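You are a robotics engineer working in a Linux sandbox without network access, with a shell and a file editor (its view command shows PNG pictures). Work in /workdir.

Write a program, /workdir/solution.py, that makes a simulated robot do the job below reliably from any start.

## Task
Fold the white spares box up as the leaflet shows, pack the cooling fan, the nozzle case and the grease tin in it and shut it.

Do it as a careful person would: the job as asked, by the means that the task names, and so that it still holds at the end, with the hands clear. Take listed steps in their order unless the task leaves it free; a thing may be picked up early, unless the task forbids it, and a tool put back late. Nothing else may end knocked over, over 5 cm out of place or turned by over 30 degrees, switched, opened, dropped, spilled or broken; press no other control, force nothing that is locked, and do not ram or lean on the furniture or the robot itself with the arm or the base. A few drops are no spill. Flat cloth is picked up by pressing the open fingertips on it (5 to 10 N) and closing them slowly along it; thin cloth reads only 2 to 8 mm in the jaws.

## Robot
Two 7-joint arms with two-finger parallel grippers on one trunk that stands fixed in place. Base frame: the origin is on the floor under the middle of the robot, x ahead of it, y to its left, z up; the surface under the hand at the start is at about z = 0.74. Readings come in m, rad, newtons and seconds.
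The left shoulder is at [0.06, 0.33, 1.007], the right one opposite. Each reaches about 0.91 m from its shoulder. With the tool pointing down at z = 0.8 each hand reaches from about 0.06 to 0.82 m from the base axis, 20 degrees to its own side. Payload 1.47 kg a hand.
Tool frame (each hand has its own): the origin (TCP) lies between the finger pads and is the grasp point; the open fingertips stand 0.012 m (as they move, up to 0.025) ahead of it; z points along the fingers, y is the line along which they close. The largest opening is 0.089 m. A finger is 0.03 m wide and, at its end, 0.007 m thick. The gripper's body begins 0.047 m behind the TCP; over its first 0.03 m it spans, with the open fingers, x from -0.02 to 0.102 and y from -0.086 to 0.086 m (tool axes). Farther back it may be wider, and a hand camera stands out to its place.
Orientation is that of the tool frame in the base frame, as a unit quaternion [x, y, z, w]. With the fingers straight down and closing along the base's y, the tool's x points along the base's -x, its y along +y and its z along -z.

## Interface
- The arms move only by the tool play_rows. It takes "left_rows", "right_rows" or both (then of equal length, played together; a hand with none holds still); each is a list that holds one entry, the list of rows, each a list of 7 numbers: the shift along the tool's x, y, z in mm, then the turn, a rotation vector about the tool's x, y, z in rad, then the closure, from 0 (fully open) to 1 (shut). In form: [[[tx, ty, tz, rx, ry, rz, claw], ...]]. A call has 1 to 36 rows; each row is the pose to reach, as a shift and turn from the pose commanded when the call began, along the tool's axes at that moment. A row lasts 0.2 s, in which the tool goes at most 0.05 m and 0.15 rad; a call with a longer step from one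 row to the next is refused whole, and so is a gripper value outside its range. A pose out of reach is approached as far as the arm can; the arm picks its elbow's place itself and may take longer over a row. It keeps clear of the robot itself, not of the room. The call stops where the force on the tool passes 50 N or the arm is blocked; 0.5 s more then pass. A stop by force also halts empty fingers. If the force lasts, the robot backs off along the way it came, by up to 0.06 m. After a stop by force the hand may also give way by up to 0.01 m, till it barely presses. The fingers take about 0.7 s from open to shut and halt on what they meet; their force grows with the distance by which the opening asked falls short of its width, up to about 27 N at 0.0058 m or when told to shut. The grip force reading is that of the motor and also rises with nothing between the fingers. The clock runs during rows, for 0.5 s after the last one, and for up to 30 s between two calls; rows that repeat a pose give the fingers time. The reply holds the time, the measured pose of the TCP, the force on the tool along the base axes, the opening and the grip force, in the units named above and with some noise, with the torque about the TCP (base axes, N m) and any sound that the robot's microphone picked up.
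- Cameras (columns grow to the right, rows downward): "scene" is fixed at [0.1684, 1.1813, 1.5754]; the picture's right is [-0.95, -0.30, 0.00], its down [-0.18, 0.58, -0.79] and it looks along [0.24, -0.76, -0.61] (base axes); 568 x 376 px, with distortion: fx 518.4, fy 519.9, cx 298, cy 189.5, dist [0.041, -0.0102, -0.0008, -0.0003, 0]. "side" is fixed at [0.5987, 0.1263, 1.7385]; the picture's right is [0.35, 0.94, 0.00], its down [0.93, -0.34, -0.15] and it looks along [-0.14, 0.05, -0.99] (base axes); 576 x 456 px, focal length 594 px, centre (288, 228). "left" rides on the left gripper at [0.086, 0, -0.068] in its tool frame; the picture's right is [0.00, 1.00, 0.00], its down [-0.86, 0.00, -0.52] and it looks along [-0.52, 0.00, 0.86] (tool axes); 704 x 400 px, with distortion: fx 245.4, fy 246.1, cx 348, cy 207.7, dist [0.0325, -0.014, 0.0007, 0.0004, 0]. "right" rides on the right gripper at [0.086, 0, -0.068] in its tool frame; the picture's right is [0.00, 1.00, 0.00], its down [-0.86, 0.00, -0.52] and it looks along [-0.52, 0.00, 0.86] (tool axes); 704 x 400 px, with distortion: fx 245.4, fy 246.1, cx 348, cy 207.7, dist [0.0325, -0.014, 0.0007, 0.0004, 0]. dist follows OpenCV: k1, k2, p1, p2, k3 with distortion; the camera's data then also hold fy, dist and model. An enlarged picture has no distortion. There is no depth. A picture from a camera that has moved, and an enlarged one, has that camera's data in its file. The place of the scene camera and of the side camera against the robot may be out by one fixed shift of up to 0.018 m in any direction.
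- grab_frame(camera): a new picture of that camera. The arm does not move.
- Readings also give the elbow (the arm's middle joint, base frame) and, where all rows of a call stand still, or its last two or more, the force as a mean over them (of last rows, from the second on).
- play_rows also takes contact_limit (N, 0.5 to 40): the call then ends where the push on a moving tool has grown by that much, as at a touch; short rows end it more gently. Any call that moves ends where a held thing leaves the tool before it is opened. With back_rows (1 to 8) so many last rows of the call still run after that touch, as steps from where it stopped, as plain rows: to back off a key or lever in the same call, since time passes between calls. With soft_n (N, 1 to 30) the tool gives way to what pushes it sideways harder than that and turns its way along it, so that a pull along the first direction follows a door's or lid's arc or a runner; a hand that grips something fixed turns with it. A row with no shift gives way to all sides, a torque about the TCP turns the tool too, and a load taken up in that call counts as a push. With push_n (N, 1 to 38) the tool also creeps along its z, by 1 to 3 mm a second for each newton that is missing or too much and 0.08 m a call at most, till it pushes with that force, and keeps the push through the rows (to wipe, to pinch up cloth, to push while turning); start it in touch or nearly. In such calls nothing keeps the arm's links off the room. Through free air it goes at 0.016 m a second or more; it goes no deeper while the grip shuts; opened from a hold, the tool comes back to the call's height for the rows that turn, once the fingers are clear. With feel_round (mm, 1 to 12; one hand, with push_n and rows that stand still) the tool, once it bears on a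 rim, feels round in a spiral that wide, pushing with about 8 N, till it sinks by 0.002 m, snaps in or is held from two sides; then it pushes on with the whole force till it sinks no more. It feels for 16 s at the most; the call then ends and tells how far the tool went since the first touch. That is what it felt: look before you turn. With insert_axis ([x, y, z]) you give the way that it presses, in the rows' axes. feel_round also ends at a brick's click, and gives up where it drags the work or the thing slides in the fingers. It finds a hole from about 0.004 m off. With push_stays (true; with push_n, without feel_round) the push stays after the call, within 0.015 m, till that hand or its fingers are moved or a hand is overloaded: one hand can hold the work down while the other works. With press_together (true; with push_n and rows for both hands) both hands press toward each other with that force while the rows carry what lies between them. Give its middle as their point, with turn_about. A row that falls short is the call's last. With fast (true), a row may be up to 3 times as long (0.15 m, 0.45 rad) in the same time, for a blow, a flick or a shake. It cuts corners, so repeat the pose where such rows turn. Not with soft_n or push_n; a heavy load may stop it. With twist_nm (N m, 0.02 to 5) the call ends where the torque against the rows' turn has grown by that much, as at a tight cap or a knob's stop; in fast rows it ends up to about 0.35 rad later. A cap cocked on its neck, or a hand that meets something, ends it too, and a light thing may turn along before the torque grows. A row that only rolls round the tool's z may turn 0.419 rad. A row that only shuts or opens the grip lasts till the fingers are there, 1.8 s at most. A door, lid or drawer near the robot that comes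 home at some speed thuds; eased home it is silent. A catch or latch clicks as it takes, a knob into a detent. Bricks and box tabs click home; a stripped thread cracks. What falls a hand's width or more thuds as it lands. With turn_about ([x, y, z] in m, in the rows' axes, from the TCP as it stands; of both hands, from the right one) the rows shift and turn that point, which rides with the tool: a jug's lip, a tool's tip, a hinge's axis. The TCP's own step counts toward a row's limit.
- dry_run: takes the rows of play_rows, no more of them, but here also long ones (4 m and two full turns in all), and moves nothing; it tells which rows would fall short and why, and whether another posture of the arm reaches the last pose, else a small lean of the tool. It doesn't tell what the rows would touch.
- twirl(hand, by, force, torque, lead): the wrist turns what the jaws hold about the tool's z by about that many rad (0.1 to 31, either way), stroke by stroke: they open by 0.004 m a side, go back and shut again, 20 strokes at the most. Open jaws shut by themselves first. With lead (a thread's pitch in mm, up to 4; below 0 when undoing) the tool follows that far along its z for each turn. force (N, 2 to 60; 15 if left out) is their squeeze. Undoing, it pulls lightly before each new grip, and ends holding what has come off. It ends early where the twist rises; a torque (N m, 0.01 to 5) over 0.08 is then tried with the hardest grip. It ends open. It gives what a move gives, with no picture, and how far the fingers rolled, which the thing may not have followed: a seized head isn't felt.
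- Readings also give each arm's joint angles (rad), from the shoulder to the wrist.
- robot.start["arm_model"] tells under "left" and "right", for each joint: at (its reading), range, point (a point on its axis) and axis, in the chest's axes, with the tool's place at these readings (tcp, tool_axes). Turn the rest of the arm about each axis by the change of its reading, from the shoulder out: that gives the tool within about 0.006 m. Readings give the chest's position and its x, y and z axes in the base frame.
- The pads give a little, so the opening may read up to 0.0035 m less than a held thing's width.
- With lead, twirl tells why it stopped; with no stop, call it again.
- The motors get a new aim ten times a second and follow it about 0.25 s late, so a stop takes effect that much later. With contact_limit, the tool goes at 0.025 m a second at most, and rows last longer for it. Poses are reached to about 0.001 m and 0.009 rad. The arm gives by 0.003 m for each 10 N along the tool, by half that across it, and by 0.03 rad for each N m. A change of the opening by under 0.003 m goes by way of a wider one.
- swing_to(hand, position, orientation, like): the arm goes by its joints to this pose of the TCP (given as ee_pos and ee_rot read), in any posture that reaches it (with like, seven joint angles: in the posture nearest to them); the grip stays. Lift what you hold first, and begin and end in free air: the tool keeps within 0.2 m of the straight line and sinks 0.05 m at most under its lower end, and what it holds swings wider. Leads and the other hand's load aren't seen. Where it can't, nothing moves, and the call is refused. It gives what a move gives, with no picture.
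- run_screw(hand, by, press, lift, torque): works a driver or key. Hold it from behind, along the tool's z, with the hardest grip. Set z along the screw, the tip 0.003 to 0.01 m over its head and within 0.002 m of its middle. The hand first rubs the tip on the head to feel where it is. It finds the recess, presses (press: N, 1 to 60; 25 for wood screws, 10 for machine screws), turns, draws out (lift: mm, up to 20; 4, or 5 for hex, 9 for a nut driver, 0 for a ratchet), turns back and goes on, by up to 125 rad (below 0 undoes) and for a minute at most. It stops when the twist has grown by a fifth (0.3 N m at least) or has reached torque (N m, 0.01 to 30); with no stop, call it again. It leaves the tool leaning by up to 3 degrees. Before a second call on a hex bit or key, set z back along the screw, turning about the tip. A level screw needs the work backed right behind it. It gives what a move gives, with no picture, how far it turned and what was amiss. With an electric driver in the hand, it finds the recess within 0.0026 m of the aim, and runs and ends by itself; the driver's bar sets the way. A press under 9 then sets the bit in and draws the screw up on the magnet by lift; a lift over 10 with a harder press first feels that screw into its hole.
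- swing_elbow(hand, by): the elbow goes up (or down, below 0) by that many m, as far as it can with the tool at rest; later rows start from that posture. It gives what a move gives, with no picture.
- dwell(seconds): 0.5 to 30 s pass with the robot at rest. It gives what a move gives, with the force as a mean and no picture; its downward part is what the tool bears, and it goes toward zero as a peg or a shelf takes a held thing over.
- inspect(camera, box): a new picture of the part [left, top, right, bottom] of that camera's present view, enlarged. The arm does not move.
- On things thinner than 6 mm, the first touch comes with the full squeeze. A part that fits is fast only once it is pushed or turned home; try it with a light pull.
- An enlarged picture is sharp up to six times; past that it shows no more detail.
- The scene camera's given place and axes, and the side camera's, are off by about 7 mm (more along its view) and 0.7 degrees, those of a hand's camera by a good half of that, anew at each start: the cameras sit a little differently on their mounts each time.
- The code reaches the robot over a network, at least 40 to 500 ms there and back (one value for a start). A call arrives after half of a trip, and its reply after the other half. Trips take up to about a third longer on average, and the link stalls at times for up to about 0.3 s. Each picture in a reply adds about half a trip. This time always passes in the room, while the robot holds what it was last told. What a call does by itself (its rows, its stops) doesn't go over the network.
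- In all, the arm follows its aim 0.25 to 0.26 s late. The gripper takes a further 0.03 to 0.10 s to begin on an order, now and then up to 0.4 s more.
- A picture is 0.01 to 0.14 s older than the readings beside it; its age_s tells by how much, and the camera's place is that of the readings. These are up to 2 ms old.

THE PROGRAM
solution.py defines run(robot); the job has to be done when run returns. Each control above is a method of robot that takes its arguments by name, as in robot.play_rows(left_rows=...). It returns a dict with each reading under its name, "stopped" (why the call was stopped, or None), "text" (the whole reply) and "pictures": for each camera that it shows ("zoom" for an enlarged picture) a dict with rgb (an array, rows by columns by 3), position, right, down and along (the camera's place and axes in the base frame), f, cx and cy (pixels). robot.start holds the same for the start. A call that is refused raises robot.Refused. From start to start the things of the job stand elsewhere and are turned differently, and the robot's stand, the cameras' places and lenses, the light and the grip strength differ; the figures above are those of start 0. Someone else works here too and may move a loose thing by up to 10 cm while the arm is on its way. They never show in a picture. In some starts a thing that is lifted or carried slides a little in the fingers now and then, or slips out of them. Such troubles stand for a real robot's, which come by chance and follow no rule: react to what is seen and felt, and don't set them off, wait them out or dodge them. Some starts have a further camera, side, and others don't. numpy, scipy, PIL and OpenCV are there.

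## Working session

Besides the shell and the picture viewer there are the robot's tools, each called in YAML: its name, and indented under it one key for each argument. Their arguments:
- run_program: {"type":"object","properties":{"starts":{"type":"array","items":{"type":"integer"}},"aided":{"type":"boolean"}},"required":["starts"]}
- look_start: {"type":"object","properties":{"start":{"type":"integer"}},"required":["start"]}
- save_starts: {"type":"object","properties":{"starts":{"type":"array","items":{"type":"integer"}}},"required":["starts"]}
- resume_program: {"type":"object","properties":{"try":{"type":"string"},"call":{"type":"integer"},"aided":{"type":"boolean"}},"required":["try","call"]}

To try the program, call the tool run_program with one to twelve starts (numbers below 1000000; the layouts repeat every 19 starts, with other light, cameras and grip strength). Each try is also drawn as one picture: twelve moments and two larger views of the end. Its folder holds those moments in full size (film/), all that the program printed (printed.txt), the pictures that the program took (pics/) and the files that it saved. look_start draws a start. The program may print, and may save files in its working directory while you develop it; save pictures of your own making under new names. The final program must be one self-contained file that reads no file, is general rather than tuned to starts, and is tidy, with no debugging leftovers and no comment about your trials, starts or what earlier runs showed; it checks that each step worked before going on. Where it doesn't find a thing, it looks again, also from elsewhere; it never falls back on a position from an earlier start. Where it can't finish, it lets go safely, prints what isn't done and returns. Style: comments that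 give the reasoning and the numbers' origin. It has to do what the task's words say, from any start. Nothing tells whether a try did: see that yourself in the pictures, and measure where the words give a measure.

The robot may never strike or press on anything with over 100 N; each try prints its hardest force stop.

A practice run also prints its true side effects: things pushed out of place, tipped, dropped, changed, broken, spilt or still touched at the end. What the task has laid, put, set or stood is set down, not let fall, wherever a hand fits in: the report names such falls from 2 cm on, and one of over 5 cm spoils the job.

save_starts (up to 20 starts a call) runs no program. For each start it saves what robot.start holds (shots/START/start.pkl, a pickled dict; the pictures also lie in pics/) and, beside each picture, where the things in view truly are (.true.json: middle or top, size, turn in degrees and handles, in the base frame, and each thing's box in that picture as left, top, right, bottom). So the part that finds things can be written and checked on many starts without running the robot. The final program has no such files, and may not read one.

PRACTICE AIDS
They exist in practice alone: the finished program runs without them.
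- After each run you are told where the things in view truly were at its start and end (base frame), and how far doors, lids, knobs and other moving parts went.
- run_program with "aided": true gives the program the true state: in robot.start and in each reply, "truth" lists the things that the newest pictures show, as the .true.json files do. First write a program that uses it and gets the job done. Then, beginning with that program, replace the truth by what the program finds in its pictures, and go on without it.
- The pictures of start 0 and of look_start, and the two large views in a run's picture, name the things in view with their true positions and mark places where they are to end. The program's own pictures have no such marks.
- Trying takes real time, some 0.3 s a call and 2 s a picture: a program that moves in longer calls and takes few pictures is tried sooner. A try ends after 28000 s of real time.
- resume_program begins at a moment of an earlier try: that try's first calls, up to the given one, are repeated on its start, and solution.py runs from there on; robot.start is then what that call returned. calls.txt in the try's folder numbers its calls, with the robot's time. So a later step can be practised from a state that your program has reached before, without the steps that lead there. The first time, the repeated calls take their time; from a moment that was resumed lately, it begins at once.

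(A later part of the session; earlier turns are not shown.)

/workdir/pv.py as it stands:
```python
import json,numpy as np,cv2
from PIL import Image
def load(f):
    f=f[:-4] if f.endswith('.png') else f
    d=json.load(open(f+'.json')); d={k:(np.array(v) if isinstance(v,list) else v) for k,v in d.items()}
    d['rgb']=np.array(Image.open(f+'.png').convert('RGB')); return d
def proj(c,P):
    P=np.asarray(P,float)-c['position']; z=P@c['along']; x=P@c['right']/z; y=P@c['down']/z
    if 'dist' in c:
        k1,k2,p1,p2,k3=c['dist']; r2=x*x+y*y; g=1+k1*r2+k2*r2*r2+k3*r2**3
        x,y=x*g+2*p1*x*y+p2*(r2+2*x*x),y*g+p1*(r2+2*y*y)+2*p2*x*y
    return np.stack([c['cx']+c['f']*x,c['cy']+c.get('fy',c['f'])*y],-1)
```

run_program:
  starts: [0,1,2,3,4,5]
  aided: true

```text
start 0: the program ran to its end; ended at 36 s after 22 calls; force stops 0; side effects: none; picture: runs/045_start0/film.png
truly, at the start (base frame, m): white spares box middle [0.535, 0.269, 0.741], turned 14.0 degrees; cooling fan middle [0.458, 0.011, 0.75], turned 165.0 degrees; white spares box inside top [0.534, 0.271, 0.743], turned 14.0 degrees; nozzle case middle [0.419, -0.096, 0.75], turned 26.0 degrees; grease tin middle [0.587, -0.072, 0.75], turned -88.0 degrees; white spares box left back ear middle [0.397, 0.345, 0.741], turned to 0.0 degrees (shut 90.0, open 0.0); white spares box left side middle [0.422, 0.242, 0.741], turned to 0.0 degrees (shut 90.0, open 0.0); white spares box back wall middle [0.51, 0.372, 0.741], turned to -0.0 degrees (shut 90.0, open 0.0); white spares box left lid wing middle [0.382, 0.449, 0.741], turned to 0.0 degrees (shut 90.0, open 0.0); white spares box left front ear middle [0.447, 0.137, 0.741], turned to -0.0 degrees (shut 90.0, open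 0.0); white spares box lid middle [0.486, 0.471, 0.741], turned to 0.0 degrees (shut 90.0, open 0.0); white spares box front wall middle [0.56, 0.166, 0.741], turned to -0.0 degrees (shut 90.0, open 0.0); white spares box wall top middle [0.566, 0.139, 0.741], turned to -0.0 degrees (shut 90.0, open 0.0); white spares box right back ear middle [0.622, 0.399, 0.741], turned to 0.0 degrees (shut 90.0, open 0.0); white spares box right side middle [0.648, 0.297, 0.741], turned to 0.0 degrees (shut 90.0, open 0.0); white spares box inner wall middle [0.573, 0.112, 0.741], turned to 0.0 degrees (shut 90.0, open 0.0)
truly, at the end (base frame, m): white spares box middle [0.535, 0.269, 0.741], turned 14.0 degrees; cooling fan middle [0.458, 0.011, 0.75], turned 165.0 degrees; white spares box inside top [0.534, 0.271, 0.743], turned 14.0 degrees; nozzle case middle [0.419, -0.096, 0.75], turned 26.0 degrees; grease tin middle [0.587, -0.072, 0.75], turned -88.0 degrees; white spares box left lid wing middle [0.382, 0.449, 0.741], turned to 0.0 degrees (shut 90.0, open 0.0); white spares box inner wall middle [0.573, 0.112, 0.741], turned to 0.0 degrees (shut 90.0, open 0.0); white spares box left front ear middle [0.447, 0.137, 0.741], turned to -0.0 degrees (shut 90.0, open 0.0); white spares box wall top middle [0.566, 0.139, 0.741], turned to -0.0 degrees (shut 90.0, open 0.0); white spares box left back ear middle [0.397, 0.345, 0.741], turned to 0.0 degrees (shut 90.0, open 0.0); white spares box front wall middle [0.56, 0.166, 0.741], turned to -0.0 degrees (shut 90.0, open 0.0); white spares box lid flap middle [0.463, 0.564, 0.741], turned to 0.0 degrees (shut 90.0, open 0.0); white spares box lid middle [0.486, 0.471, 0.741], turned to 0.0 degrees (shut 90.0, open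 0.0); white spares box back wall middle [0.51, 0.372, 0.741], turned to -0.0 degrees (shut 90.0, open 0.0); white spares box left side middle [0.422, 0.242, 0.741], turned to 0.0 degrees (shut 90.0, open 0.0); white spares box right front ear middle [0.673, 0.192, 0.741], turned to -0.0 degrees (shut 90.0, open 0.0)
truly, parts that move: white spares box left back ear turns from 90 (shut) to 0 (open) degrees: 0 at the start, 0 to 0 on the way, 0 at the end; white spares box left side turns from 90 (shut) to 0 (open) degrees: 0 at the start, 0 to 0 on the way, 0 at the end; white spares box back wall turns from 90 (shut) to 0 (open) degrees: -0 at the start, -0 to -0 on the way, -0 at the end; white spares box left lid wing turns from 90 (shut) to 0 (open) degrees: 0 at the start, 0 to 0 on the way, 0 at the end; white spares box left front ear turns from 90 (shut) to 0 (open) degrees: -0 at the start, -0 to -0 on the way, -0 at the end; white spares box lid turns from 90 (shut) to 0 (open) degrees: 0 at the start, 0 to 0 on the way, 0 at the end; white spares box front wall turns from 90 (shut) to 0 (open) degrees: -0 at the start, -0 to -0 on the way, -0 at the end; white spares box wall top turns from 90 (shut) to 0 (open) degrees: -0 at the start, -0 to -0 on the way, -0 at the end
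L (330, 200, 180) [  85  -63  -28  222  -16  153 -251] [ -18.   440.4 1272.8] 8.8
L (450, 330, 90) [-168 -101   96  192   80  185   82] [ 128.8  100.9 1188.7] 14.7
L (500, 200, 0) [-84 -14 105 176  12 145  19] [  86.7  287.  1303.3] 17.9
R (330, -50, 180) [  95  -30  -13  200   -4  145 -230] [  45.4 -367.4 1300.6] 25.3
R (450, -150, -90) [-157 -125   92  176  106  210  113] [ 103.4  -64.9 1130.1] 31.4
R (500, 0, 0) [  9  34  72 134 -22 154  78] [ 188.7 -280.6 1270. ] 35.5

start 1: the program ran to its end; ended at 33 s after 22 calls; force stops 0; side effects: none; picture: runs/045_start1/film.png
truly, at the start (base frame, m): white spares box middle [0.416, 0.174, 0.741], turned -18.0 degrees; cooling fan middle [0.593, -0.062, 0.75], turned -159.0 degrees; white spares box inside top [0.416, 0.175, 0.743], turned -18.0 degrees; nozzle case middle [0.4, -0.119, 0.75], turned 39.0 degrees; grease tin middle [0.296, -0.165, 0.75], turned -157.0 degrees; white spares box right side middle [0.526, 0.137, 0.741], turned to 0.0 degrees (shut 90.0, open 0.0); white spares box front wall middle [0.382, 0.073, 0.741], turned to -0.0 degrees (shut 90.0, open 0.0); white spares box wall top middle [0.374, 0.046, 0.741], turned to -0.0 degrees (shut 90.0, open 0.0); white spares box right front ear middle [0.492, 0.035, 0.741], turned to -0.0 degrees (shut 90.0, open 0.0); white spares box back wall middle [0.449, 0.275, 0.741], turned to -0.0 degrees (shut 90.0, open 0.0); white spares box inner wall middle [0.365, 0.02, 0.741], turned to 0.0 degrees (shut 90.0, open 0.0); white spares box left side middle [0.305, 0.21, 0.741], turned to 0.0 degrees (shut 90.0, open 0.0); white spares box right back ear middle [0.559, 0.238, 0.741], turned to 0.0 degrees (shut 90.0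, open 0.0); white spares box left front ear middle [0.272, 0.108, 0.741], turned to -0.0 degrees (shut 90.0, open 0.0); white spares box left back ear middle [0.339, 0.311, 0.741], turned to 0.0 degrees (shut 90.0, open 0.0); white spares box lid middle [0.481, 0.371, 0.741], turned to 0.0 degrees (shut 90.0, open 0.0)
truly, at the end (base frame, m): white spares box middle [0.416, 0.174, 0.741], turned -18.0 degrees; cooling fan middle [0.593, -0.062, 0.75], turned -159.0 degrees; white spares box inside top [0.416, 0.175, 0.743], turned -18.0 degrees; nozzle case middle [0.4, -0.119, 0.75], turned 39.0 degrees; grease tin middle [0.296, -0.165, 0.75], turned -157.0 degrees; white spares box right front ear middle [0.492, 0.035, 0.741], turned to -0.0 degrees (shut 90.0, open 0.0); white spares box left lid wing middle [0.381, 0.407, 0.741], turned to 0.0 degrees (shut 90.0, open 0.0); white spares box wall top middle [0.374, 0.046, 0.741], turned to -0.0 degrees (shut 90.0, open 0.0); white spares box inner wall middle [0.365, 0.02, 0.741], turned to 0.0 degrees (shut 90.0, open 0.0); white spares box front wall middle [0.382, 0.073, 0.741], turned to -0.0 degrees (shut 90.0, open 0.0); white spares box right side middle [0.526, 0.137, 0.741], turned to 0.0 degrees (shut 90.0, open 0.0); white spares box left back ear middle [0.339, 0.311, 0.741], turned to 0.0 degrees (shut 90.0, open 0.0); white spares box lid middle [0.481, 0.371, 0.741], turned to 0.0 degrees (shut 90.0, open 0.0); white spares box lid flap middle [0.511, 0.462, 0.741], turned to 0.0 degrees (shut 90.0, open 0.0); white spares box right back ear middle [0.559, 0.238, 0.741], turned to 0.0 degrees (shut 90.0, open 0.0); white spares box left front ear middle [0.272, 0.108, 0.741], turned to -0.0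 degrees (shut 90.0, open 0.0)
truly, parts that move: white spares box right side turns from 90 (shut) to 0 (open) degrees: 0 at the start, 0 to 0 on the way, 0 at the end; white spares box front wall turns from 90 (shut) to 0 (open) degrees: -0 at the start, -0 to -0 on the way, -0 at the end; white spares box wall top turns from 90 (shut) to 0 (open) degrees: -0 at the start, -0 to -0 on the way, -0 at the end; white spares box right front ear turns from 90 (shut) to 0 (open) degrees: -0 at the start, -0 to -0 on the way, -0 at the end; white spares box back wall turns from 90 (shut) to 0 (open) degrees: -0 at the start, -0 to -0 on the way, -0 at the end; white spares box inner wall turns from 90 (shut) to 0 (open) degrees: 0 at the start, 0 to 0 on the way, 0 at the end; white spares box left side turns from 90 (shut) to 0 (open) degrees: 0 at the start, 0 to 0 on the way, 0 at the end; white spares box right back ear turns from 90 (shut) to 0 (open) degrees: 0 at the start, 0 to 0 on the way, 0 at the end
L (330, 200, 180) [  86  -64  -28  222  -16  153 -250] [ -16.1  443.1 1273.6] 8.4
L (450, 330, 90) [-168 -101   96  191   80  186   82] [ 127.   106.8 1189.8] 14.0
L (500, 200, 0) [-84 -13 105 176  12 145  20] [  81.9  293.3 1303.2] 17.0
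R (330, -50, 180) [ 101  -30  -17  199   -5  145 -228] [  45.6 -366.8 1300.9] 23.6
R (450, -150, -90) [-157 -125   92  175  107  210  113] [ 103.   -62.  1129.6] 29.4
R (500, 0, 0) [  9  33  71 135 -21 154  78] [ 187.9 -284.5 1273.9] 33.4

start 2: the program ran to its end; ended at 36 s after 22 calls; force stops 0; side effects: none; picture: runs/045_start2/film.png
truly, at the start (base frame, m): white spares box middle [0.405, 0.212, 0.741], turned 21.0 degrees; cooling fan middle [0.244, -0.019, 0.75], turned -126.0 degrees; white spares box inside top [0.404, 0.213, 0.743], turned 21.0 degrees; nozzle case middle [0.512, -0.135, 0.75], turned 144.0 degrees; grease tin middle [0.332, -0.07, 0.75], turned -63.0 degrees; white spares box right side middle [0.513, 0.253, 0.741], turned to 0.0 degrees (shut 90.0, open 0.0); white spares box right back ear middle [0.476, 0.351, 0.741], turned to 0.0 degrees (shut 90.0, open 0.0); white spares box back wall middle [0.367, 0.311, 0.741], turned to -0.0 degrees (shut 90.0, open 0.0); leaflet middle [0.695, 0.239, 0.873], turned -100.0 degrees; white spares box right front ear middle [0.551, 0.152, 0.741], turned to -0.0 degrees (shut 90.0, open 0.0); white spares box front wall middle [0.442, 0.112, 0.741], turned to -0.0 degrees (shut 90.0, open 0.0); white spares box right lid wing middle [0.429, 0.446, 0.741], turned to 0.0 degrees (shut 90.0, open 0.0); white spares box wall top middle [0.452, 0.086, 0.741], turned to -0.0 degrees (shut 90.0, open 0.0); white spares box lid middle [0.331, 0.406, 0.741], turned to 0.0 degrees (shut 90.0, open 0.0); white spares box left side middle [0.296, 0.171, 0.741], turned to 0.0 degrees (shut 90.0, open 0.0); white spares box left back ear middle [0.259, 0.27, 0.741], turned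 to 0.0 degrees (shut 90.0, open 0.0)
truly, at the end (base frame, m): white spares box middle [0.405, 0.212, 0.741], turned 21.0 degrees; cooling fan middle [0.244, -0.019, 0.75], turned -126.0 degrees; white spares box inside top [0.404, 0.213, 0.743], turned 21.0 degrees; nozzle case middle [0.512, -0.135, 0.75], turned 144.0 degrees; grease tin middle [0.332, -0.07, 0.75], turned -63.0 degrees; white spares box lid flap middle [0.297, 0.496, 0.741], turned to 0.0 degrees (shut 90.0, open 0.0); white spares box inner wall middle [0.461, 0.06, 0.741], turned to 0.0 degrees (shut 90.0, open 0.0); white spares box lid middle [0.331, 0.406, 0.741], turned to 0.0 degrees (shut 90.0, open 0.0); white spares box wall top middle [0.452, 0.086, 0.741], turned to -0.0 degrees (shut 90.0, open 0.0); white spares box front wall middle [0.442, 0.112, 0.741], turned to -0.0 degrees (shut 90.0, open 0.0); white spares box left lid wing middle [0.231, 0.371, 0.741], turned to 0.0 degrees (shut 90.0, open 0.0); white spares box right lid wing middle [0.429, 0.446, 0.741], turned to 0.0 degrees (shut 90.0, open 0.0); white spares box right front ear middle [0.551, 0.152, 0.741], turned to -0.0 degrees (shut 90.0, open 0.0); white spares box left front ear middle [0.334, 0.07, 0.741], turned to -0.0 degrees (shut 90.0, open 0.0); white spares box back wall middle [0.367, 0.311, 0.741], turned to -0.0 degrees (shut 90.0, open 0.0); leaflet middle [0.695, 0.239, 0.873], turned -100.0 degrees
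truly, parts that move: white spares box right side turns from 90 (shut) to 0 (open) degrees: 0 at the start, 0 to 0 on the way, 0 at the end; white spares box right back ear turns from 90 (shut) to 0 (open) degrees: 0 at the start, 0 to 0 on the way, 0 at the end; white spares box back wall turns from 90 (shut) to 0 (open) degrees: -0 at the start, -0 to -0 on the way, -0 at the end; white spares box right front ear turns from 90 (shut) to 0 (open) degrees: -0 at the start, -0 to -0 on the way, -0 at the end; white spares box front wall turns from 90 (shut) to 0 (open) degrees: -0 at the start, -0 to -0 on the way, -0 at the end; white spares box right lid wing turns from 90 (shut) to 0 (open) degrees: 0 at the start, 0 to 0 on the way, 0 at the end; white spares box wall top turns from 90 (shut) to 0 (open) degrees: -0 at the start, -0 to -0 on the way, -0 at the end; white spares box lid turns from 90 (shut) to 0 (open) degrees: 0 at the start, 0 to 0 on the way, 0 at the end
L (330, 200, 180) [ 129  -76  -54  221  -36  161 -228] [  39.8  499.6 1251. ] 9.1
L (450, 330, 90) [-168 -101   95  192   80  185   82] [ 126.5  103.8 1190.3] 14.9
L (500, 200, 0) [-84 -14 105 176  12 145  19] [  85.4  290.6 1301.5] 18.3
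R (330, -50, 180) [ 101  -30  -17  199   -5  145 -229] [  46.9 -369.7 1303.9] 25.4
R (450, -150, -90) [-157 -124   92  175  106  210  114] [ 102.9  -64.2 1128.8] 31.6
R (500, 0, 0) [ 10  33  70 135 -21 154  78] [ 188.9 -281.7 1272.4] 35.9

start 3: the program ran to its end; ended at 44 s after 22 calls; force stops 0; side effects: none; picture: runs/045_start3/film.png
truly, at the start (base frame, m): white spares box middle [0.534, 0.033, 0.741], turned 8.0 degrees; cooling fan middle [0.575, -0.216, 0.75], turned 9.0 degrees; white spares box inside top [0.533, 0.035, 0.743], turned 8.0 degrees; nozzle case middle [0.407, -0.176, 0.75], turned 15.0 degrees; grease tin middle [0.728, -0.105, 0.75], turned 44.0 degrees; white spares box back wall middle [0.519, 0.138, 0.741], turned to -0.0 degrees (shut 90.0, open 0.0); white spares box lid middle [0.506, 0.238, 0.741], turned to 0.0 degrees (shut 90.0, open 0.0); white spares box right back ear middle [0.634, 0.153, 0.741], turned to 0.0 degrees (shut 90.0, open 0.0); white spares box right lid wing middle [0.61, 0.256, 0.741], turned to 0.0 degrees (shut 90.0, open 0.0); white spares box left back ear middle [0.404, 0.122, 0.741], turned to 0.0 degrees (shut 90.0, open 0.0); white spares box left lid wing middle [0.4, 0.227, 0.741], turned to 0.0 degrees (shut 90.0, open 0.0); white spares box lid flap middle [0.492, 0.334, 0.741], turned to 0.0 degrees (shut 90.0, open 0.0); white spares box inner wall middle [0.556, -0.127, 0.741], turned to 0.0 degrees (shut 90.0, open 0.0); white spares box right side middle [0.649, 0.049, 0.741], turned to 0.0 degrees (shut 90.0, open 0.0); white spares box left side middle [0.419, 0.017, 0.741], turned to 0.0 degrees (shut 90.0, open 0.0); white spares box wall top middle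 [0.552, -0.1, 0.741], turned to -0.0 degrees (shut 90.0, open 0.0)
truly, at the end (base frame, m): white spares box middle [0.534, 0.033, 0.741], turned 8.0 degrees; cooling fan middle [0.575, -0.216, 0.75], turned 9.0 degrees; white spares box inside top [0.533, 0.035, 0.743], turned 8.0 degrees; nozzle case middle [0.407, -0.176, 0.75], turned 15.0 degrees; grease tin middle [0.728, -0.105, 0.75], turned 44.0 degrees; white spares box left side middle [0.419, 0.017, 0.741], turned to 0.0 degrees (shut 90.0, open 0.0); white spares box front wall middle [0.548, -0.072, 0.741], turned to -0.0 degrees (shut 90.0, open 0.0); white spares box left front ear middle [0.433, -0.089, 0.741], turned to -0.0 degrees (shut 90.0, open 0.0); white spares box wall top middle [0.552, -0.1, 0.741], turned to -0.0 degrees (shut 90.0, open 0.0); white spares box inner wall middle [0.556, -0.127, 0.741], turned to 0.0 degrees (shut 90.0, open 0.0); white spares box back wall middle [0.519, 0.138, 0.741], turned to -0.0 degrees (shut 90.0, open 0.0); white spares box left back ear middle [0.404, 0.122, 0.741], turned to 0.0 degrees (shut 90.0, open 0.0); white spares box right side middle [0.649, 0.049, 0.741], turned to 0.0 degrees (shut 90.0, open 0.0); white spares box right front ear middle [0.663, -0.058, 0.741], turned to -0.0 degrees (shut 90.0, open 0.0); white spares box right back ear middle [0.634, 0.153, 0.741], turned to 0.0 degrees (shut 90.0, open 0.0); white spares box lid middle [0.506, 0.238, 0.741], turned to 0.0 degrees (shut 90.0, open 0.0)
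truly, parts that move: white spares box back wall turns from 90 (shut) to 0 (open) degrees: -0 at the start, -0 to -0 on the way, -0 at the end; white spares box lid turns from 90 (shut) to 0 (open) degrees: 0 at the start, 0 to 0 on the way, 0 at the end; white spares box right back ear turns from 90 (shut) to 0 (open) degrees: 0 at the start, 0 to 0 on the way, 0 at the end; white spares box right lid wing turns from 90 (shut) to 0 (open) degrees: 0 at the start, 0 to 0 on the way, 0 at the end; white spares box left back ear turns from 90 (shut) to 0 (open) degrees: 0 at the start, 0 to 0 on the way, 0 at the end; white spares box left lid wing turns from 90 (shut) to 0 (open) degrees: 0 at the start, 0 to 0 on the way, 0 at the end; white spares box lid flap turns from 90 (shut) to 0 (open) degrees: 0 at the start, 0 to 0 on the way, 0 at the end; white spares box inner wall turns from 90 (shut) to 0 (open) degrees: 0 at the start, 0 to 0 on the way, 0 at the end
L (330, 200, 180) [  86  -64  -28  222  -16  153 -250] [ -17.5  440.  1273.8] 12.4
L (450, 330, 90) [-168 -101   96  191   80  186   82] [ 128.5  105.3 1187.5] 18.7
L (500, 200, 0) [-84 -14 105 176  12 145  19] [  83.2  288.8 1300.8] 22.3
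R (330, -50, 180) [ -90   76  218  195  -60  167 -177] [ 204.1 -444.  1242.5] 31.1
R (450, -150, -90) [ -75  120  219  176 -102  205  285] [ 281.7 -477.5 1142.3] 38.8
R (500, 0, 0) [-23  56 130 132 -54 164  98] [ 238.  -320.1 1246.8] 43.4

start 4: the program ran to its end; ended at 41 s after 22 calls; force stops 0; side effects: none; picture: runs/045_start4/film.png
truly, at the start (base frame, m): white spares box middle [0.469, 0.116, 0.741], turned 38.0 degrees; cooling fan middle [0.387, -0.103, 0.75], turned -36.0 degrees; white spares box inside top [0.468, 0.118, 0.743], turned 38.0 degrees; nozzle case middle [0.515, -0.176, 0.75], turned -35.0 degrees; grease tin middle [0.638, -0.088, 0.75], turned 43.0 degrees; white spares box back wall middle [0.403, 0.2, 0.741], turned to -0.0 degrees (shut 90.0, open 0.0); white spares box left side middle [0.378, 0.044, 0.741], turned to 0.0 degrees (shut 90.0, open 0.0); white spares box right side middle [0.56, 0.188, 0.741], turned to -0.0 degrees (shut 90.0, open 0.0); white spares box left back ear middle [0.312, 0.127, 0.741], turned to 0.0 degrees (shut 90.0, open 0.0); white spares box front wall middle [0.535, 0.033, 0.741], turned to -0.0 degrees (shut 90.0, open 0.0); white spares box right back ear middle [0.495, 0.271, 0.741], turned to 0.0 degrees (shut 90.0, open 0.0); white spares box wall top middle [0.552, 0.011, 0.741], turned to -0.0 degrees (shut 90.0, open 0.0); white spares box lid middle [0.341, 0.279, 0.741], turned to -0.0 degrees (shut 90.0, open 0.0); white spares box left front ear middle [0.444, -0.04, 0.741], turned to -0.0 degrees (shut 90.0, open 0.0); white spares box right front ear middle [0.627, 0.104, 0.741], turned to -0.0 degrees (shut 90.0, open 0.0); white spares box inner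 wall middle [0.569, -0.011, 0.741], turned to -0.0 degrees (shut 90.0, open 0.0)
truly, at the end (base frame, m): white spares box middle [0.469, 0.116, 0.741], turned 38.0 degrees; cooling fan middle [0.387, -0.103, 0.75], turned -36.0 degrees; white spares box inside top [0.468, 0.118, 0.743], turned 38.0 degrees; nozzle case middle [0.515, -0.176, 0.75], turned -35.0 degrees; grease tin middle [0.638, -0.088, 0.75], turned 43.0 degrees; white spares box front wall middle [0.535, 0.033, 0.741], turned to -0.0 degrees (shut 90.0, open 0.0); white spares box wall top middle [0.552, 0.011, 0.741], turned to -0.0 degrees (shut 90.0, open 0.0); white spares box left front ear middle [0.444, -0.04, 0.741], turned to -0.0 degrees (shut 90.0, open 0.0); white spares box inner wall middle [0.569, -0.011, 0.741], turned to -0.0 degrees (shut 90.0, open 0.0); white spares box lid flap middle [0.281, 0.355, 0.741], turned to 0.0 degrees (shut 90.0, open 0.0); white spares box left side middle [0.378, 0.044, 0.741], turned to 0.0 degrees (shut 90.0, open 0.0); white spares box right front ear middle [0.627, 0.104, 0.741], turned to -0.0 degrees (shut 90.0, open 0.0); white spares box right lid wing middle [0.422, 0.347, 0.741], turned to 0.0 degrees (shut 90.0, open 0.0); white spares box right side middle [0.56, 0.188, 0.741], turned to -0.0 degrees (shut 90.0, open 0.0); white spares box lid middle [0.341, 0.279, 0.741], turned to -0.0 degrees (shut 90.0, open 0.0); white spares box back wall middle [0.403, 0.2, 0.741], turned to -0.0 degrees (shut 90.0, open 0.0)
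truly, parts that move: white spares box back wall turns from 90 (shut) to 0 (open) degrees: -0 at the start, -0 to -0 on the way, -0 at the end; white spares box left side turns from 90 (shut) to 0 (open) degrees: 0 at the start, 0 to 0 on the way, 0 at the end; white spares box right side turns from 90 (shut) to 0 (open) degrees: -0 at the start, -0 to -0 on the way, -0 at the end; white spares box left back ear turns from 90 (shut) to 0 (open) degrees: 0 at the start, 0 to 0 on the way, 0 at the end; white spares box front wall turns from 90 (shut) to 0 (open) degrees: -0 at the start, -0 to -0 on the way, -0 at the end; white spares box right back ear turns from 90 (shut) to 0 (open) degrees: 0 at the start, 0 to 0 on the way, 0 at the end; white spares box wall top turns from 90 (shut) to 0 (open) degrees: -0 at the start, -0 to -0 on the way, -0 at the end; white spares box lid turns from 90 (shut) to 0 (open) degrees: -0 at the start, -0 to -0 on the way, -0 at the end
L (330, 200, 180) [  86  -64  -28  222  -16  153 -250] [ -16.2  439.2 1276.1] 9.7
L (450, 330, 90) [-168 -101   95  192   80  185   82] [ 127.3  101.6 1187.7] 16.2
L (500, 200, 0) [-85 -14 105 176  12 146  19] [  83.4  288.9 1300.9] 20.6
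R (330, -50, 180) [ 101  -30  -17  199   -5  145 -229] [  47.5 -368.8 1299.5] 28.3
R (450, -150, -90) [-157 -124   92  175  106  210  113] [ 100.4  -63.8 1132.5] 34.8
R (500, 0, 0) [  9  33  70 134 -21 154  78] [ 188.1 -279.9 1273.5] 40.2

start 5: the program ran to its end; ended at 38 s after 22 calls; force stops 0; side effects: none; picture: runs/045_start5/film.png
truly, at the start (base frame, m): white spares box middle [0.569, -0.021, 0.741], turned -1.0 degrees; cooling fan middle [0.386, -0.23, 0.75], turned 165.0 degrees; white spares box inside top [0.569, -0.019, 0.743], turned -1.0 degrees; nozzle case middle [0.691, -0.26, 0.75], turned 52.0 degrees; grease tin middle [0.457, -0.285, 0.75], turned 176.0 degrees; white spares box left back ear middle [0.455, 0.087, 0.741], turned to 0.0 degrees (shut 90.0, open 0.0); white spares box left lid wing middle [0.467, 0.192, 0.741], turned to 0.0 degrees (shut 90.0, open 0.0); white spares box left side middle [0.453, -0.019, 0.741], turned to 0.0 degrees (shut 90.0, open 0.0); white spares box back wall middle [0.571, 0.086, 0.741], turned to -0.0 degrees (shut 90.0, open 0.0); white spares box lid middle [0.573, 0.187, 0.741], turned to 0.0 degrees (shut 90.0, open 0.0); white spares box inner wall middle [0.566, -0.182, 0.741], turned to 0.0 degrees (shut 90.0, open 0.0); white spares box wall top middle [0.566, -0.155, 0.741], turned to -0.0 degrees (shut 90.0, open 0.0); white spares box left front ear middle [0.451, -0.126, 0.741], turned to -0.0 degrees (shut 90.0, open 0.0); white spares box lid flap middle [0.574, 0.283, 0.741], turned to 0.0 degrees (shut 90.0, open 0.0); white spares box right back ear middle [0.687, 0.083, 0.741], turned to 0.0 degrees (shut 90.0, open 0.0); white spares box front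 wall middle [0.567, -0.127, 0.741], turned to -0.0 degrees (shut 90.0, open 0.0)
truly, at the end (base frame, m): white spares box middle [0.569, -0.021, 0.741], turned -1.0 degrees; cooling fan middle [0.386, -0.23, 0.75], turned 165.0 degrees; white spares box inside top [0.569, -0.019, 0.743], turned -1.0 degrees; nozzle case middle [0.691, -0.26, 0.75], turned 52.0 degrees; grease tin middle [0.457, -0.285, 0.75], turned 176.0 degrees; white spares box left side middle [0.453, -0.019, 0.741], turned to 0.0 degrees (shut 90.0, open 0.0); white spares box left back ear middle [0.455, 0.087, 0.741], turned to 0.0 degrees (shut 90.0, open 0.0); white spares box back wall middle [0.571, 0.086, 0.741], turned to -0.0 degrees (shut 90.0, open 0.0); white spares box left front ear middle [0.451, -0.126, 0.741], turned to -0.0 degrees (shut 90.0, open 0.0); white spares box front wall middle [0.567, -0.127, 0.741], turned to -0.0 degrees (shut 90.0, open 0.0); white spares box wall top middle [0.566, -0.155, 0.741], turned to -0.0 degrees (shut 90.0, open 0.0); white spares box right side middle [0.685, -0.023, 0.741], turned to 0.0 degrees (shut 90.0, open 0.0); white spares box inner wall middle [0.566, -0.182, 0.741], turned to 0.0 degrees (shut 90.0, open 0.0); white spares box left lid wing middle [0.467, 0.192, 0.741], turned to 0.0 degrees (shut 90.0, open 0.0); white spares box lid middle [0.573, 0.187, 0.741], turned to 0.0 degrees (shut 90.0, open 0.0); white spares box right back ear middle [0.687, 0.083, 0.741], turned to 0.0 degrees (shut 90.0, open 0.0)
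truly, parts that move: white spares box left back ear turns from 90 (shut) to 0 (open) degrees: 0 at the start, 0 to 0 on the way, 0 at the end; white spares box left lid wing turns from 90 (shut) to 0 (open) degrees: 0 at the start, 0 to 0 on the way, 0 at the end; white spares box left side turns from 90 (shut) to 0 (open) degrees: 0 at the start, 0 to 0 on the way, 0 at the end; white spares box back wall turns from 90 (shut) to 0 (open) degrees: -0 at the start, -0 to -0 on the way, -0 at the end; white spares box lid turns from 90 (shut) to 0 (open) degrees: 0 at the start, 0 to 0 on the way, 0 at the end; white spares box inner wall turns from 90 (shut) to 0 (open) degrees: 0 at the start, 0 to 0 on the way, 0 at the end; white spares box wall top turns from 90 (shut) to 0 (open) degrees: -0 at the start, -0 to -0 on the way, -0 at the end; white spares box left front ear turns from 90 (shut) to 0 (open) degrees: -0 at the start, -0 to -0 on the way, -0 at the end
L (330, 200, 180) [  85  -63  -28  222  -16  154 -251] [ -17.7  439.7 1277.5] 8.0
L (450, 330, 90) [-168 -100   96  191   80  185   82] [ 127.3  104.9 1190. ] 14.3
L (500, 200, 0) [-84 -14 105 176  12 145  19] [  80.8  288.2 1299.3] 17.9
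R (330, -50, 180) [ 100  -30  -16  199   -5  145 -229] [  45.5 -364.7 1304.7] 26.2
R (450, -150, -90) [-157 -124   92  175  106  210  113] [ 102.5  -63.8 1132.8] 32.7
R (500, 0, 0) [  9  33  71 135 -21 154  78] [ 188.7 -284.4 1273.8] 37.3
```

```bash
cd /workdir; ls runs | tail -8; ls runs/045*/ runs/045*/pics; cat runs/045*/printed.txt | head -20
```

```text
043_start11
044_start11
045_start0
045_start1
045_start2
045_start3
045_start4
045_start5
runs/045_start0/:
calls.txt
film
film.png
pics
printed.txt
solution.py
truth.json

runs/045_start0/pics:
000_left.json
000_left.png
000_right.json
000_right.png
000_scene.json
000_scene.png
000_side.json
000_side.png
007_left.json
007_left.png
011_left.json
011_left.png
014_left.json
014_left.png
019_right.json
019_right.png
024_right.json
024_right.png
027_right.json
027_right.png

runs/045_start1/:
calls.txt
film
film.png
pics
printed.txt
solution.py
truth.json

runs/045_start1/pics:
000_left.json
000_left.png
000_right.json
000_right.png
000_scene.json
000_scene.png
000_side.json
000_side.png
007_left.json
007_left.png
011_left.json
011_left.png
014_left.json
014_left.png
019_right.json
019_right.png
024_right.json
024_right.png
027_right.json
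027_right.png

runs/045_start2/:
calls.txt
film
film.png
pics
printed.txt
solution.py
truth.json

runs/045_start2/pics:
000_left.json
000_left.png
000_right.json
000_right.png
000_scene.json
000_scene.png
000_side.json
000_side.png
007_left.json
007_left.png
011_left.json
011_left.png
014_left.json
014_left.png
020_right.json
020_right.png
024_right.json
024_right.png
027_right.json
027_right.png

runs/045_start3/:
calls.txt
film
film.png
pics
printed.txt
solution.py
truth.json

runs/045_start3/pics:
000_left.json
000_left.png
000_right.json
000_right.png
000_scene.json
000_scene.png
000_side.json
000_side.png
007_left.json
007_left.png
011_left.json
011_left.png
014_left.json
014_left.png
020_right.json
020_right.png
024_right.json
024_right.png
028_right.json
028_right.png

runs/045_start4/:
calls.txt
film
film.png
pics
printed.txt
solution.py
truth.json

runs/045_start4/pics:
000_left.json
000_left.png
000_right.json
000_right.png
000_scene.json
000_scene.png
000_side.json
000_side.png
007_left.json
007_left.png
011_left.json
011_left.png
015_left.json
015_left.png
020_right.json
020_right.png
024_right.json
024_right.png
028_right.json
028_right.png

runs/045_start5/:
calls.txt
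film
film.png
pics
printed.txt
solution.py
truth.json

runs/045_start5/pics:
000_left.json
000_left.png
000_right.json
000_right.png
000_scene.json
000_scene.png
000_side.json
000_side.png
007_left.json
007_left.png
011_left.json
011_left.png
014_left.json
014_left.png
020_right.json
020_right.png
024_right.json
024_right.png
028_right.json
028_right.png
L (330, 200, 180) [  85  -63  -28  222  -16  153 -251] [ -18.   440.4 1272.8] 8.8
L (450, 330, 90) [-168 -101   96  192   80  185   82] [ 128.8  100.9 1188.7] 14.7
L (500, 200, 0) [-84 -14 105 176  12 145  19] [  86.7  287.  1303.3] 17.9
R (330, -50, 180) [  95  -30  -13  200   -4  145 -230] [  45.4 -367.4 1300.6] 25.3
R (450, -150, -90) [-157 -125   92  176  106  210  113] [ 103.4  -64.9 1130.1] 31.4
R (500, 0, 0) [  9  34  72 134 -22 154  78] [ 188.7 -280.6 1270. ] 35.5
L (330, 200, 180) [  86  -64  -28  222  -16  153 -250] [ -16.1  443.1 1273.6] 8.4
L (450, 330, 90) [-168 -101   96  191   80  186   82] [ 127.   106.8 1189.8] 14.0
L (500, 200, 0) [-84 -13 105 176  12 145  20] [  81.9  293.3 1303.2] 17.0
R (330, -50, 180) [ 101  -30  -17  199   -5  145 -228] [  45.6 -366.8 1300.9] 23.6
R (450, -150, -90) [-157 -125   92  175  107  210  113] [ 103.   -62.  1129.6] 29.4
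R (500, 0, 0) [  9  33  71 135 -21 154  78] [ 187.9 -284.5 1273.9] 33.4
L (330, 200, 180) [ 129  -76  -54  221  -36  161 -228] [  39.8  499.6 1251. ] 9.1
L (450, 330, 90) [-168 -101   95  192   80  185   82] [ 126.5  103.8 1190.3] 14.9
L (500, 200, 0) [-84 -14 105 176  12 145  19] [  85.4  290.6 1301.5] 18.3
R (330, -50, 180) [ 101  -30  -17  199   -5  145 -229] [  46.9 -369.7 1303.9] 25.4
R (450, -150, -90) [-157 -124   92  175  106  210  114] [ 102.9  -64.2 1128.8] 31.6
R (500, 0, 0) [ 10  33  70 135 -21 154  78] [ 188.9 -281.7 1272.4] 35.9
L (330, 200, 180) [  86  -64  -28  222  -16  153 -250] [ -17.5  440.  1273.8] 12.4
L (450, 330, 90) [-168 -101   96  191   80  186   82] [ 128.5  105.3 1187.5] 18.7
```

```bash
cd /workdir; python - <<'E'
import glob,numpy as np,cv2
from pv import load
rows=[]
for s in (2,4):
    fs=[f for f in sorted(glob.glob(f'runs/045_start{s}/pics/*.png')) if '000_' not in f]
    for part in (fs[:3],fs[3:]):
        rows.append(np.hstack([load(f)['rgb'] for f in part]))
im=np.vstack(rows); cv2.imwrite('v/a.png',cv2.resize(im,None,fx=.7,fy=.7,interpolation=cv2.INTER_AREA)[...,::-1])
import pickle
d=pickle.load(open('shots/0/start.pkl','rb')); print(d['arm_model']); print(d.keys())
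E
```

```text
{'left': {'at': [0.51278, -0.49253, -0.33144, 2.25654, -0.15813, 1.35734, -2.88904], 'range': [[-3.05433, 3.05433], [-2.02458, 2.05949], [-3.05433, 3.05433], [-0.05236, 3.15905], [-3.05433, 3.05433], [-1.65806, 3.10669], [-3.05433, 3.05433]], 'point': [[0.06, 0.33, 0.0], [0.06, 0.33, 0.0], [-0.0607, 0.398, 0.2582], [-0.0142, 0.3914, 0.2816], [0.3287, 0.3157, 0.2839], [0.3287, 0.3157, 0.2839], [0.4023, 0.2967, 0.1869]], 'axis': [[0.0, 0.0, -1.0], [0.4906, 0.8714, 0.0], [0.412, -0.232, -0.8811], [0.214, 0.9646, -0.1539], [-0.9464, 0.2438, 0.2119], [0.2494, 0.9684, 0.0], [0.0, 0.0, 1.0]], 'slides': [False, False, False, False, False, False, False], 'tcp': [0.4023, 0.2967, 0.0371], 'tool_axes': [[-1.0, -0.0004, 0.0], [-0.0004, 1.0, 0.0], [0.0, 0.0, -1.0]]}, 'right': {'at': [0.37298, -0.03578, 0.07295, 1.82439, 0.00262, 1.35158, -2.69566], 'range': [[-3.05433, 3.05433], [-2.02458, 2.05949], [-3.05433, 3.05433], [-0.05236, 3.15905], [-3.05433, 3.05433], [-1.65806, 3.10669], [-3.05433, 3.05433]], 'point': [[0.06, -0.33, 0.0], [0.06, -0.33, 0.0], [0.0502, -0.3338, 0.2928], [0.0976, -0.3112, 0.2947], [0.4144, -0.1598, 0.2963], [0.4144, -0.1598, 0.2963], [0.4831, -0.127, 0.1994]], 'axis': [[0.0, 0.0, 1.0], [-0.3644, 0.9313, 0.0], [-0.0334, -0.013, 0.9994], [-0.4312, 0.9022, -0.0026], [0.8812, 0.4205, -0.2161], [-0.4307, 0.9025, -0.0001], [0.0013, 0.0005, -1.0]], 'slides': [False, False, False, False, False, False, False], 'tcp': [0.4833, -0.1269, 0.0496], 'tool_axes': [[-1.0, 0.0006, -0.0013], [0.0006, 1.0, 0.0005], [0.0013, 0.0005, -1.0]]}}
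dict_keys(['stopped', 'text', 'clock', 'left_ee_pos', 'left_ee_rot', 'left_ft_force', 'left_moment', 'left_grip_width', 'left_grip_force', 'left_joint angles', 'left_elbow', 'right_ee_pos', 'right_ee_rot', 'right_ft_force', 'right_moment', 'right_grip_width', 'right_grip_force', 'right_joint angles', 'right_elbow', 'chest position', 'chest axes', 'pictures', 'arm_model'])
```

View /workdir/v/a.png

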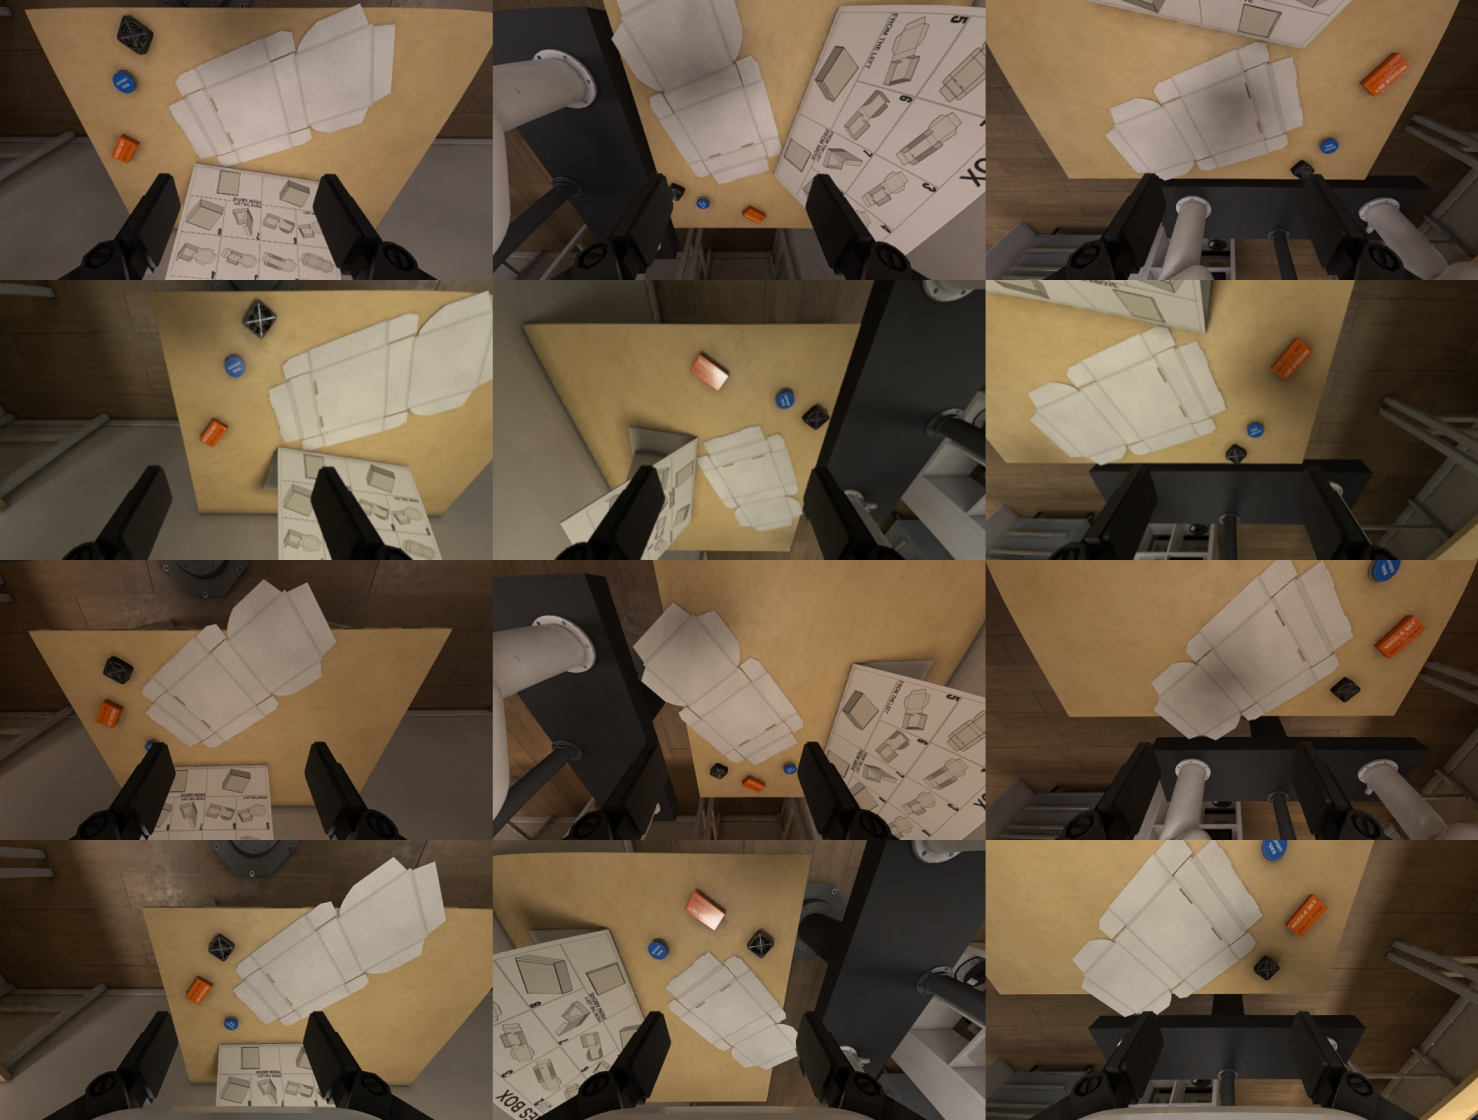

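```bash
cd /workdir; python - <<'E'
import glob,numpy as np,cv2,json
from pv import load
print({(json.load(open(f)).get('model'),json.load(open(f))['f']>0, tuple(cv2.imread(f[:-5]+'.png').shape)) for f in glob.glob('shots/*/pics/000_left.json')+glob.glob('shots/*/pics/000_right.json')})
print([round(json.load(open(f))['f']) for f in glob.glob('shots/*/pics/000_left.json')])
fs=['runs/044_start11/pics/252_right.png','runs/044_start11/pics/263_left.png','runs/045_start4/pics/007_left.png','shots/0/pics/000_left.png']
out=[]
for f in fs:
    rgb=load(f)['rgb']; b=cv2.GaussianBlur(rgb.astype(np.float32),(0,0),0.7)+1
    r=b[...,2]/b[...,0]
    out.append(np.hstack([rgb[...,::-1],cv2.applyColorMap(np.clip((r-0.3)/0.8*255,0,255).astype(np.uint8),cv2.COLORMAP_TURBO)]))
cv2.imwrite('v/a.png',np.vstack(out)[::1,::1])
for s in range(19):
  o=''
  for c in('left','right'):
    b=cv2.GaussianBlur(load(f'shots/{s}/pics/000_{c}.png')['rgb'].astype(np.float32),(0,0),0.7)+1
    r=b[...,2]/b[...,0]; m=b[...,0]>0.6*np.percentile(b[...,0],95)
    x=r[m]; t=0.7
    for k in range(9): t=(np.median(x[x<t])+np.median(x[x>=t]))/2
    o+=' | %.2f %.2f R %3d %3d'%(np.median(x[x<t]),np.median(x[x>=t]),np.median(b[...,0][m][x<t]),np.median(b[...,0][m][x>=t]))
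  print(s,o)
E
```

```text
{('radial', True, (400, 704, 3))}
[245, 245, 245, 245, 245, 245, 245, 245, 245, 245, 245, 245, 245, 245, 245, 245, 245, 245, 245]
0  | 0.57 0.87 R 205 227 | 0.55 0.82 R 169 192
1  | 0.55 0.86 R 179 190 | 0.62 0.93 R 201 215
2  | 0.52 0.83 R 128 138 | 0.53 0.81 R 149 164
3  | 0.46 0.73 R 175 184 | 0.50 0.75 R 201 222
4  | 0.47 0.75 R 117 127 | 0.53 0.82 R 164 167
5  | 0.55 0.86 R 176 198 | 0.58 0.85 R 186 208
6  | 0.56 0.87 R 164 176 | 0.58 0.89 R 177 202
7  | 0.54 0.85 R 188 199 | 0.53 0.76 R 218 221
8  | 0.49 0.76 R 175 190 | 0.53 0.79 R 205 217
9  | 0.49 0.77 R 129 129 | 0.53 0.79 R 135 144
10  | 0.60 0.94 R 140 153 | 0.60 0.91 R 159 175
11  | 0.48 0.74 R 168 170 | 0.52 0.80 R 142 145
12  | 0.55 0.85 R 173 191 | 0.57 0.86 R 154 174
13  | 0.57 0.90 R 138 151 | 0.56 0.87 R 174 193
14  | 0.52 0.83 R 151 158 | 0.59 0.87 R 192 203
15  | 0.57 0.87 R 121 125 | 0.56 0.87 R 155 182
16  | 0.51 0.80 R 148 146 | 0.53 0.81 R 166 176
17  | 0.52 0.83 R 161 180 | 0.54 0.84 R 174 193
18  | 0.54 0.82 R 187 181 | 0.54 0.80 R 199 228
```

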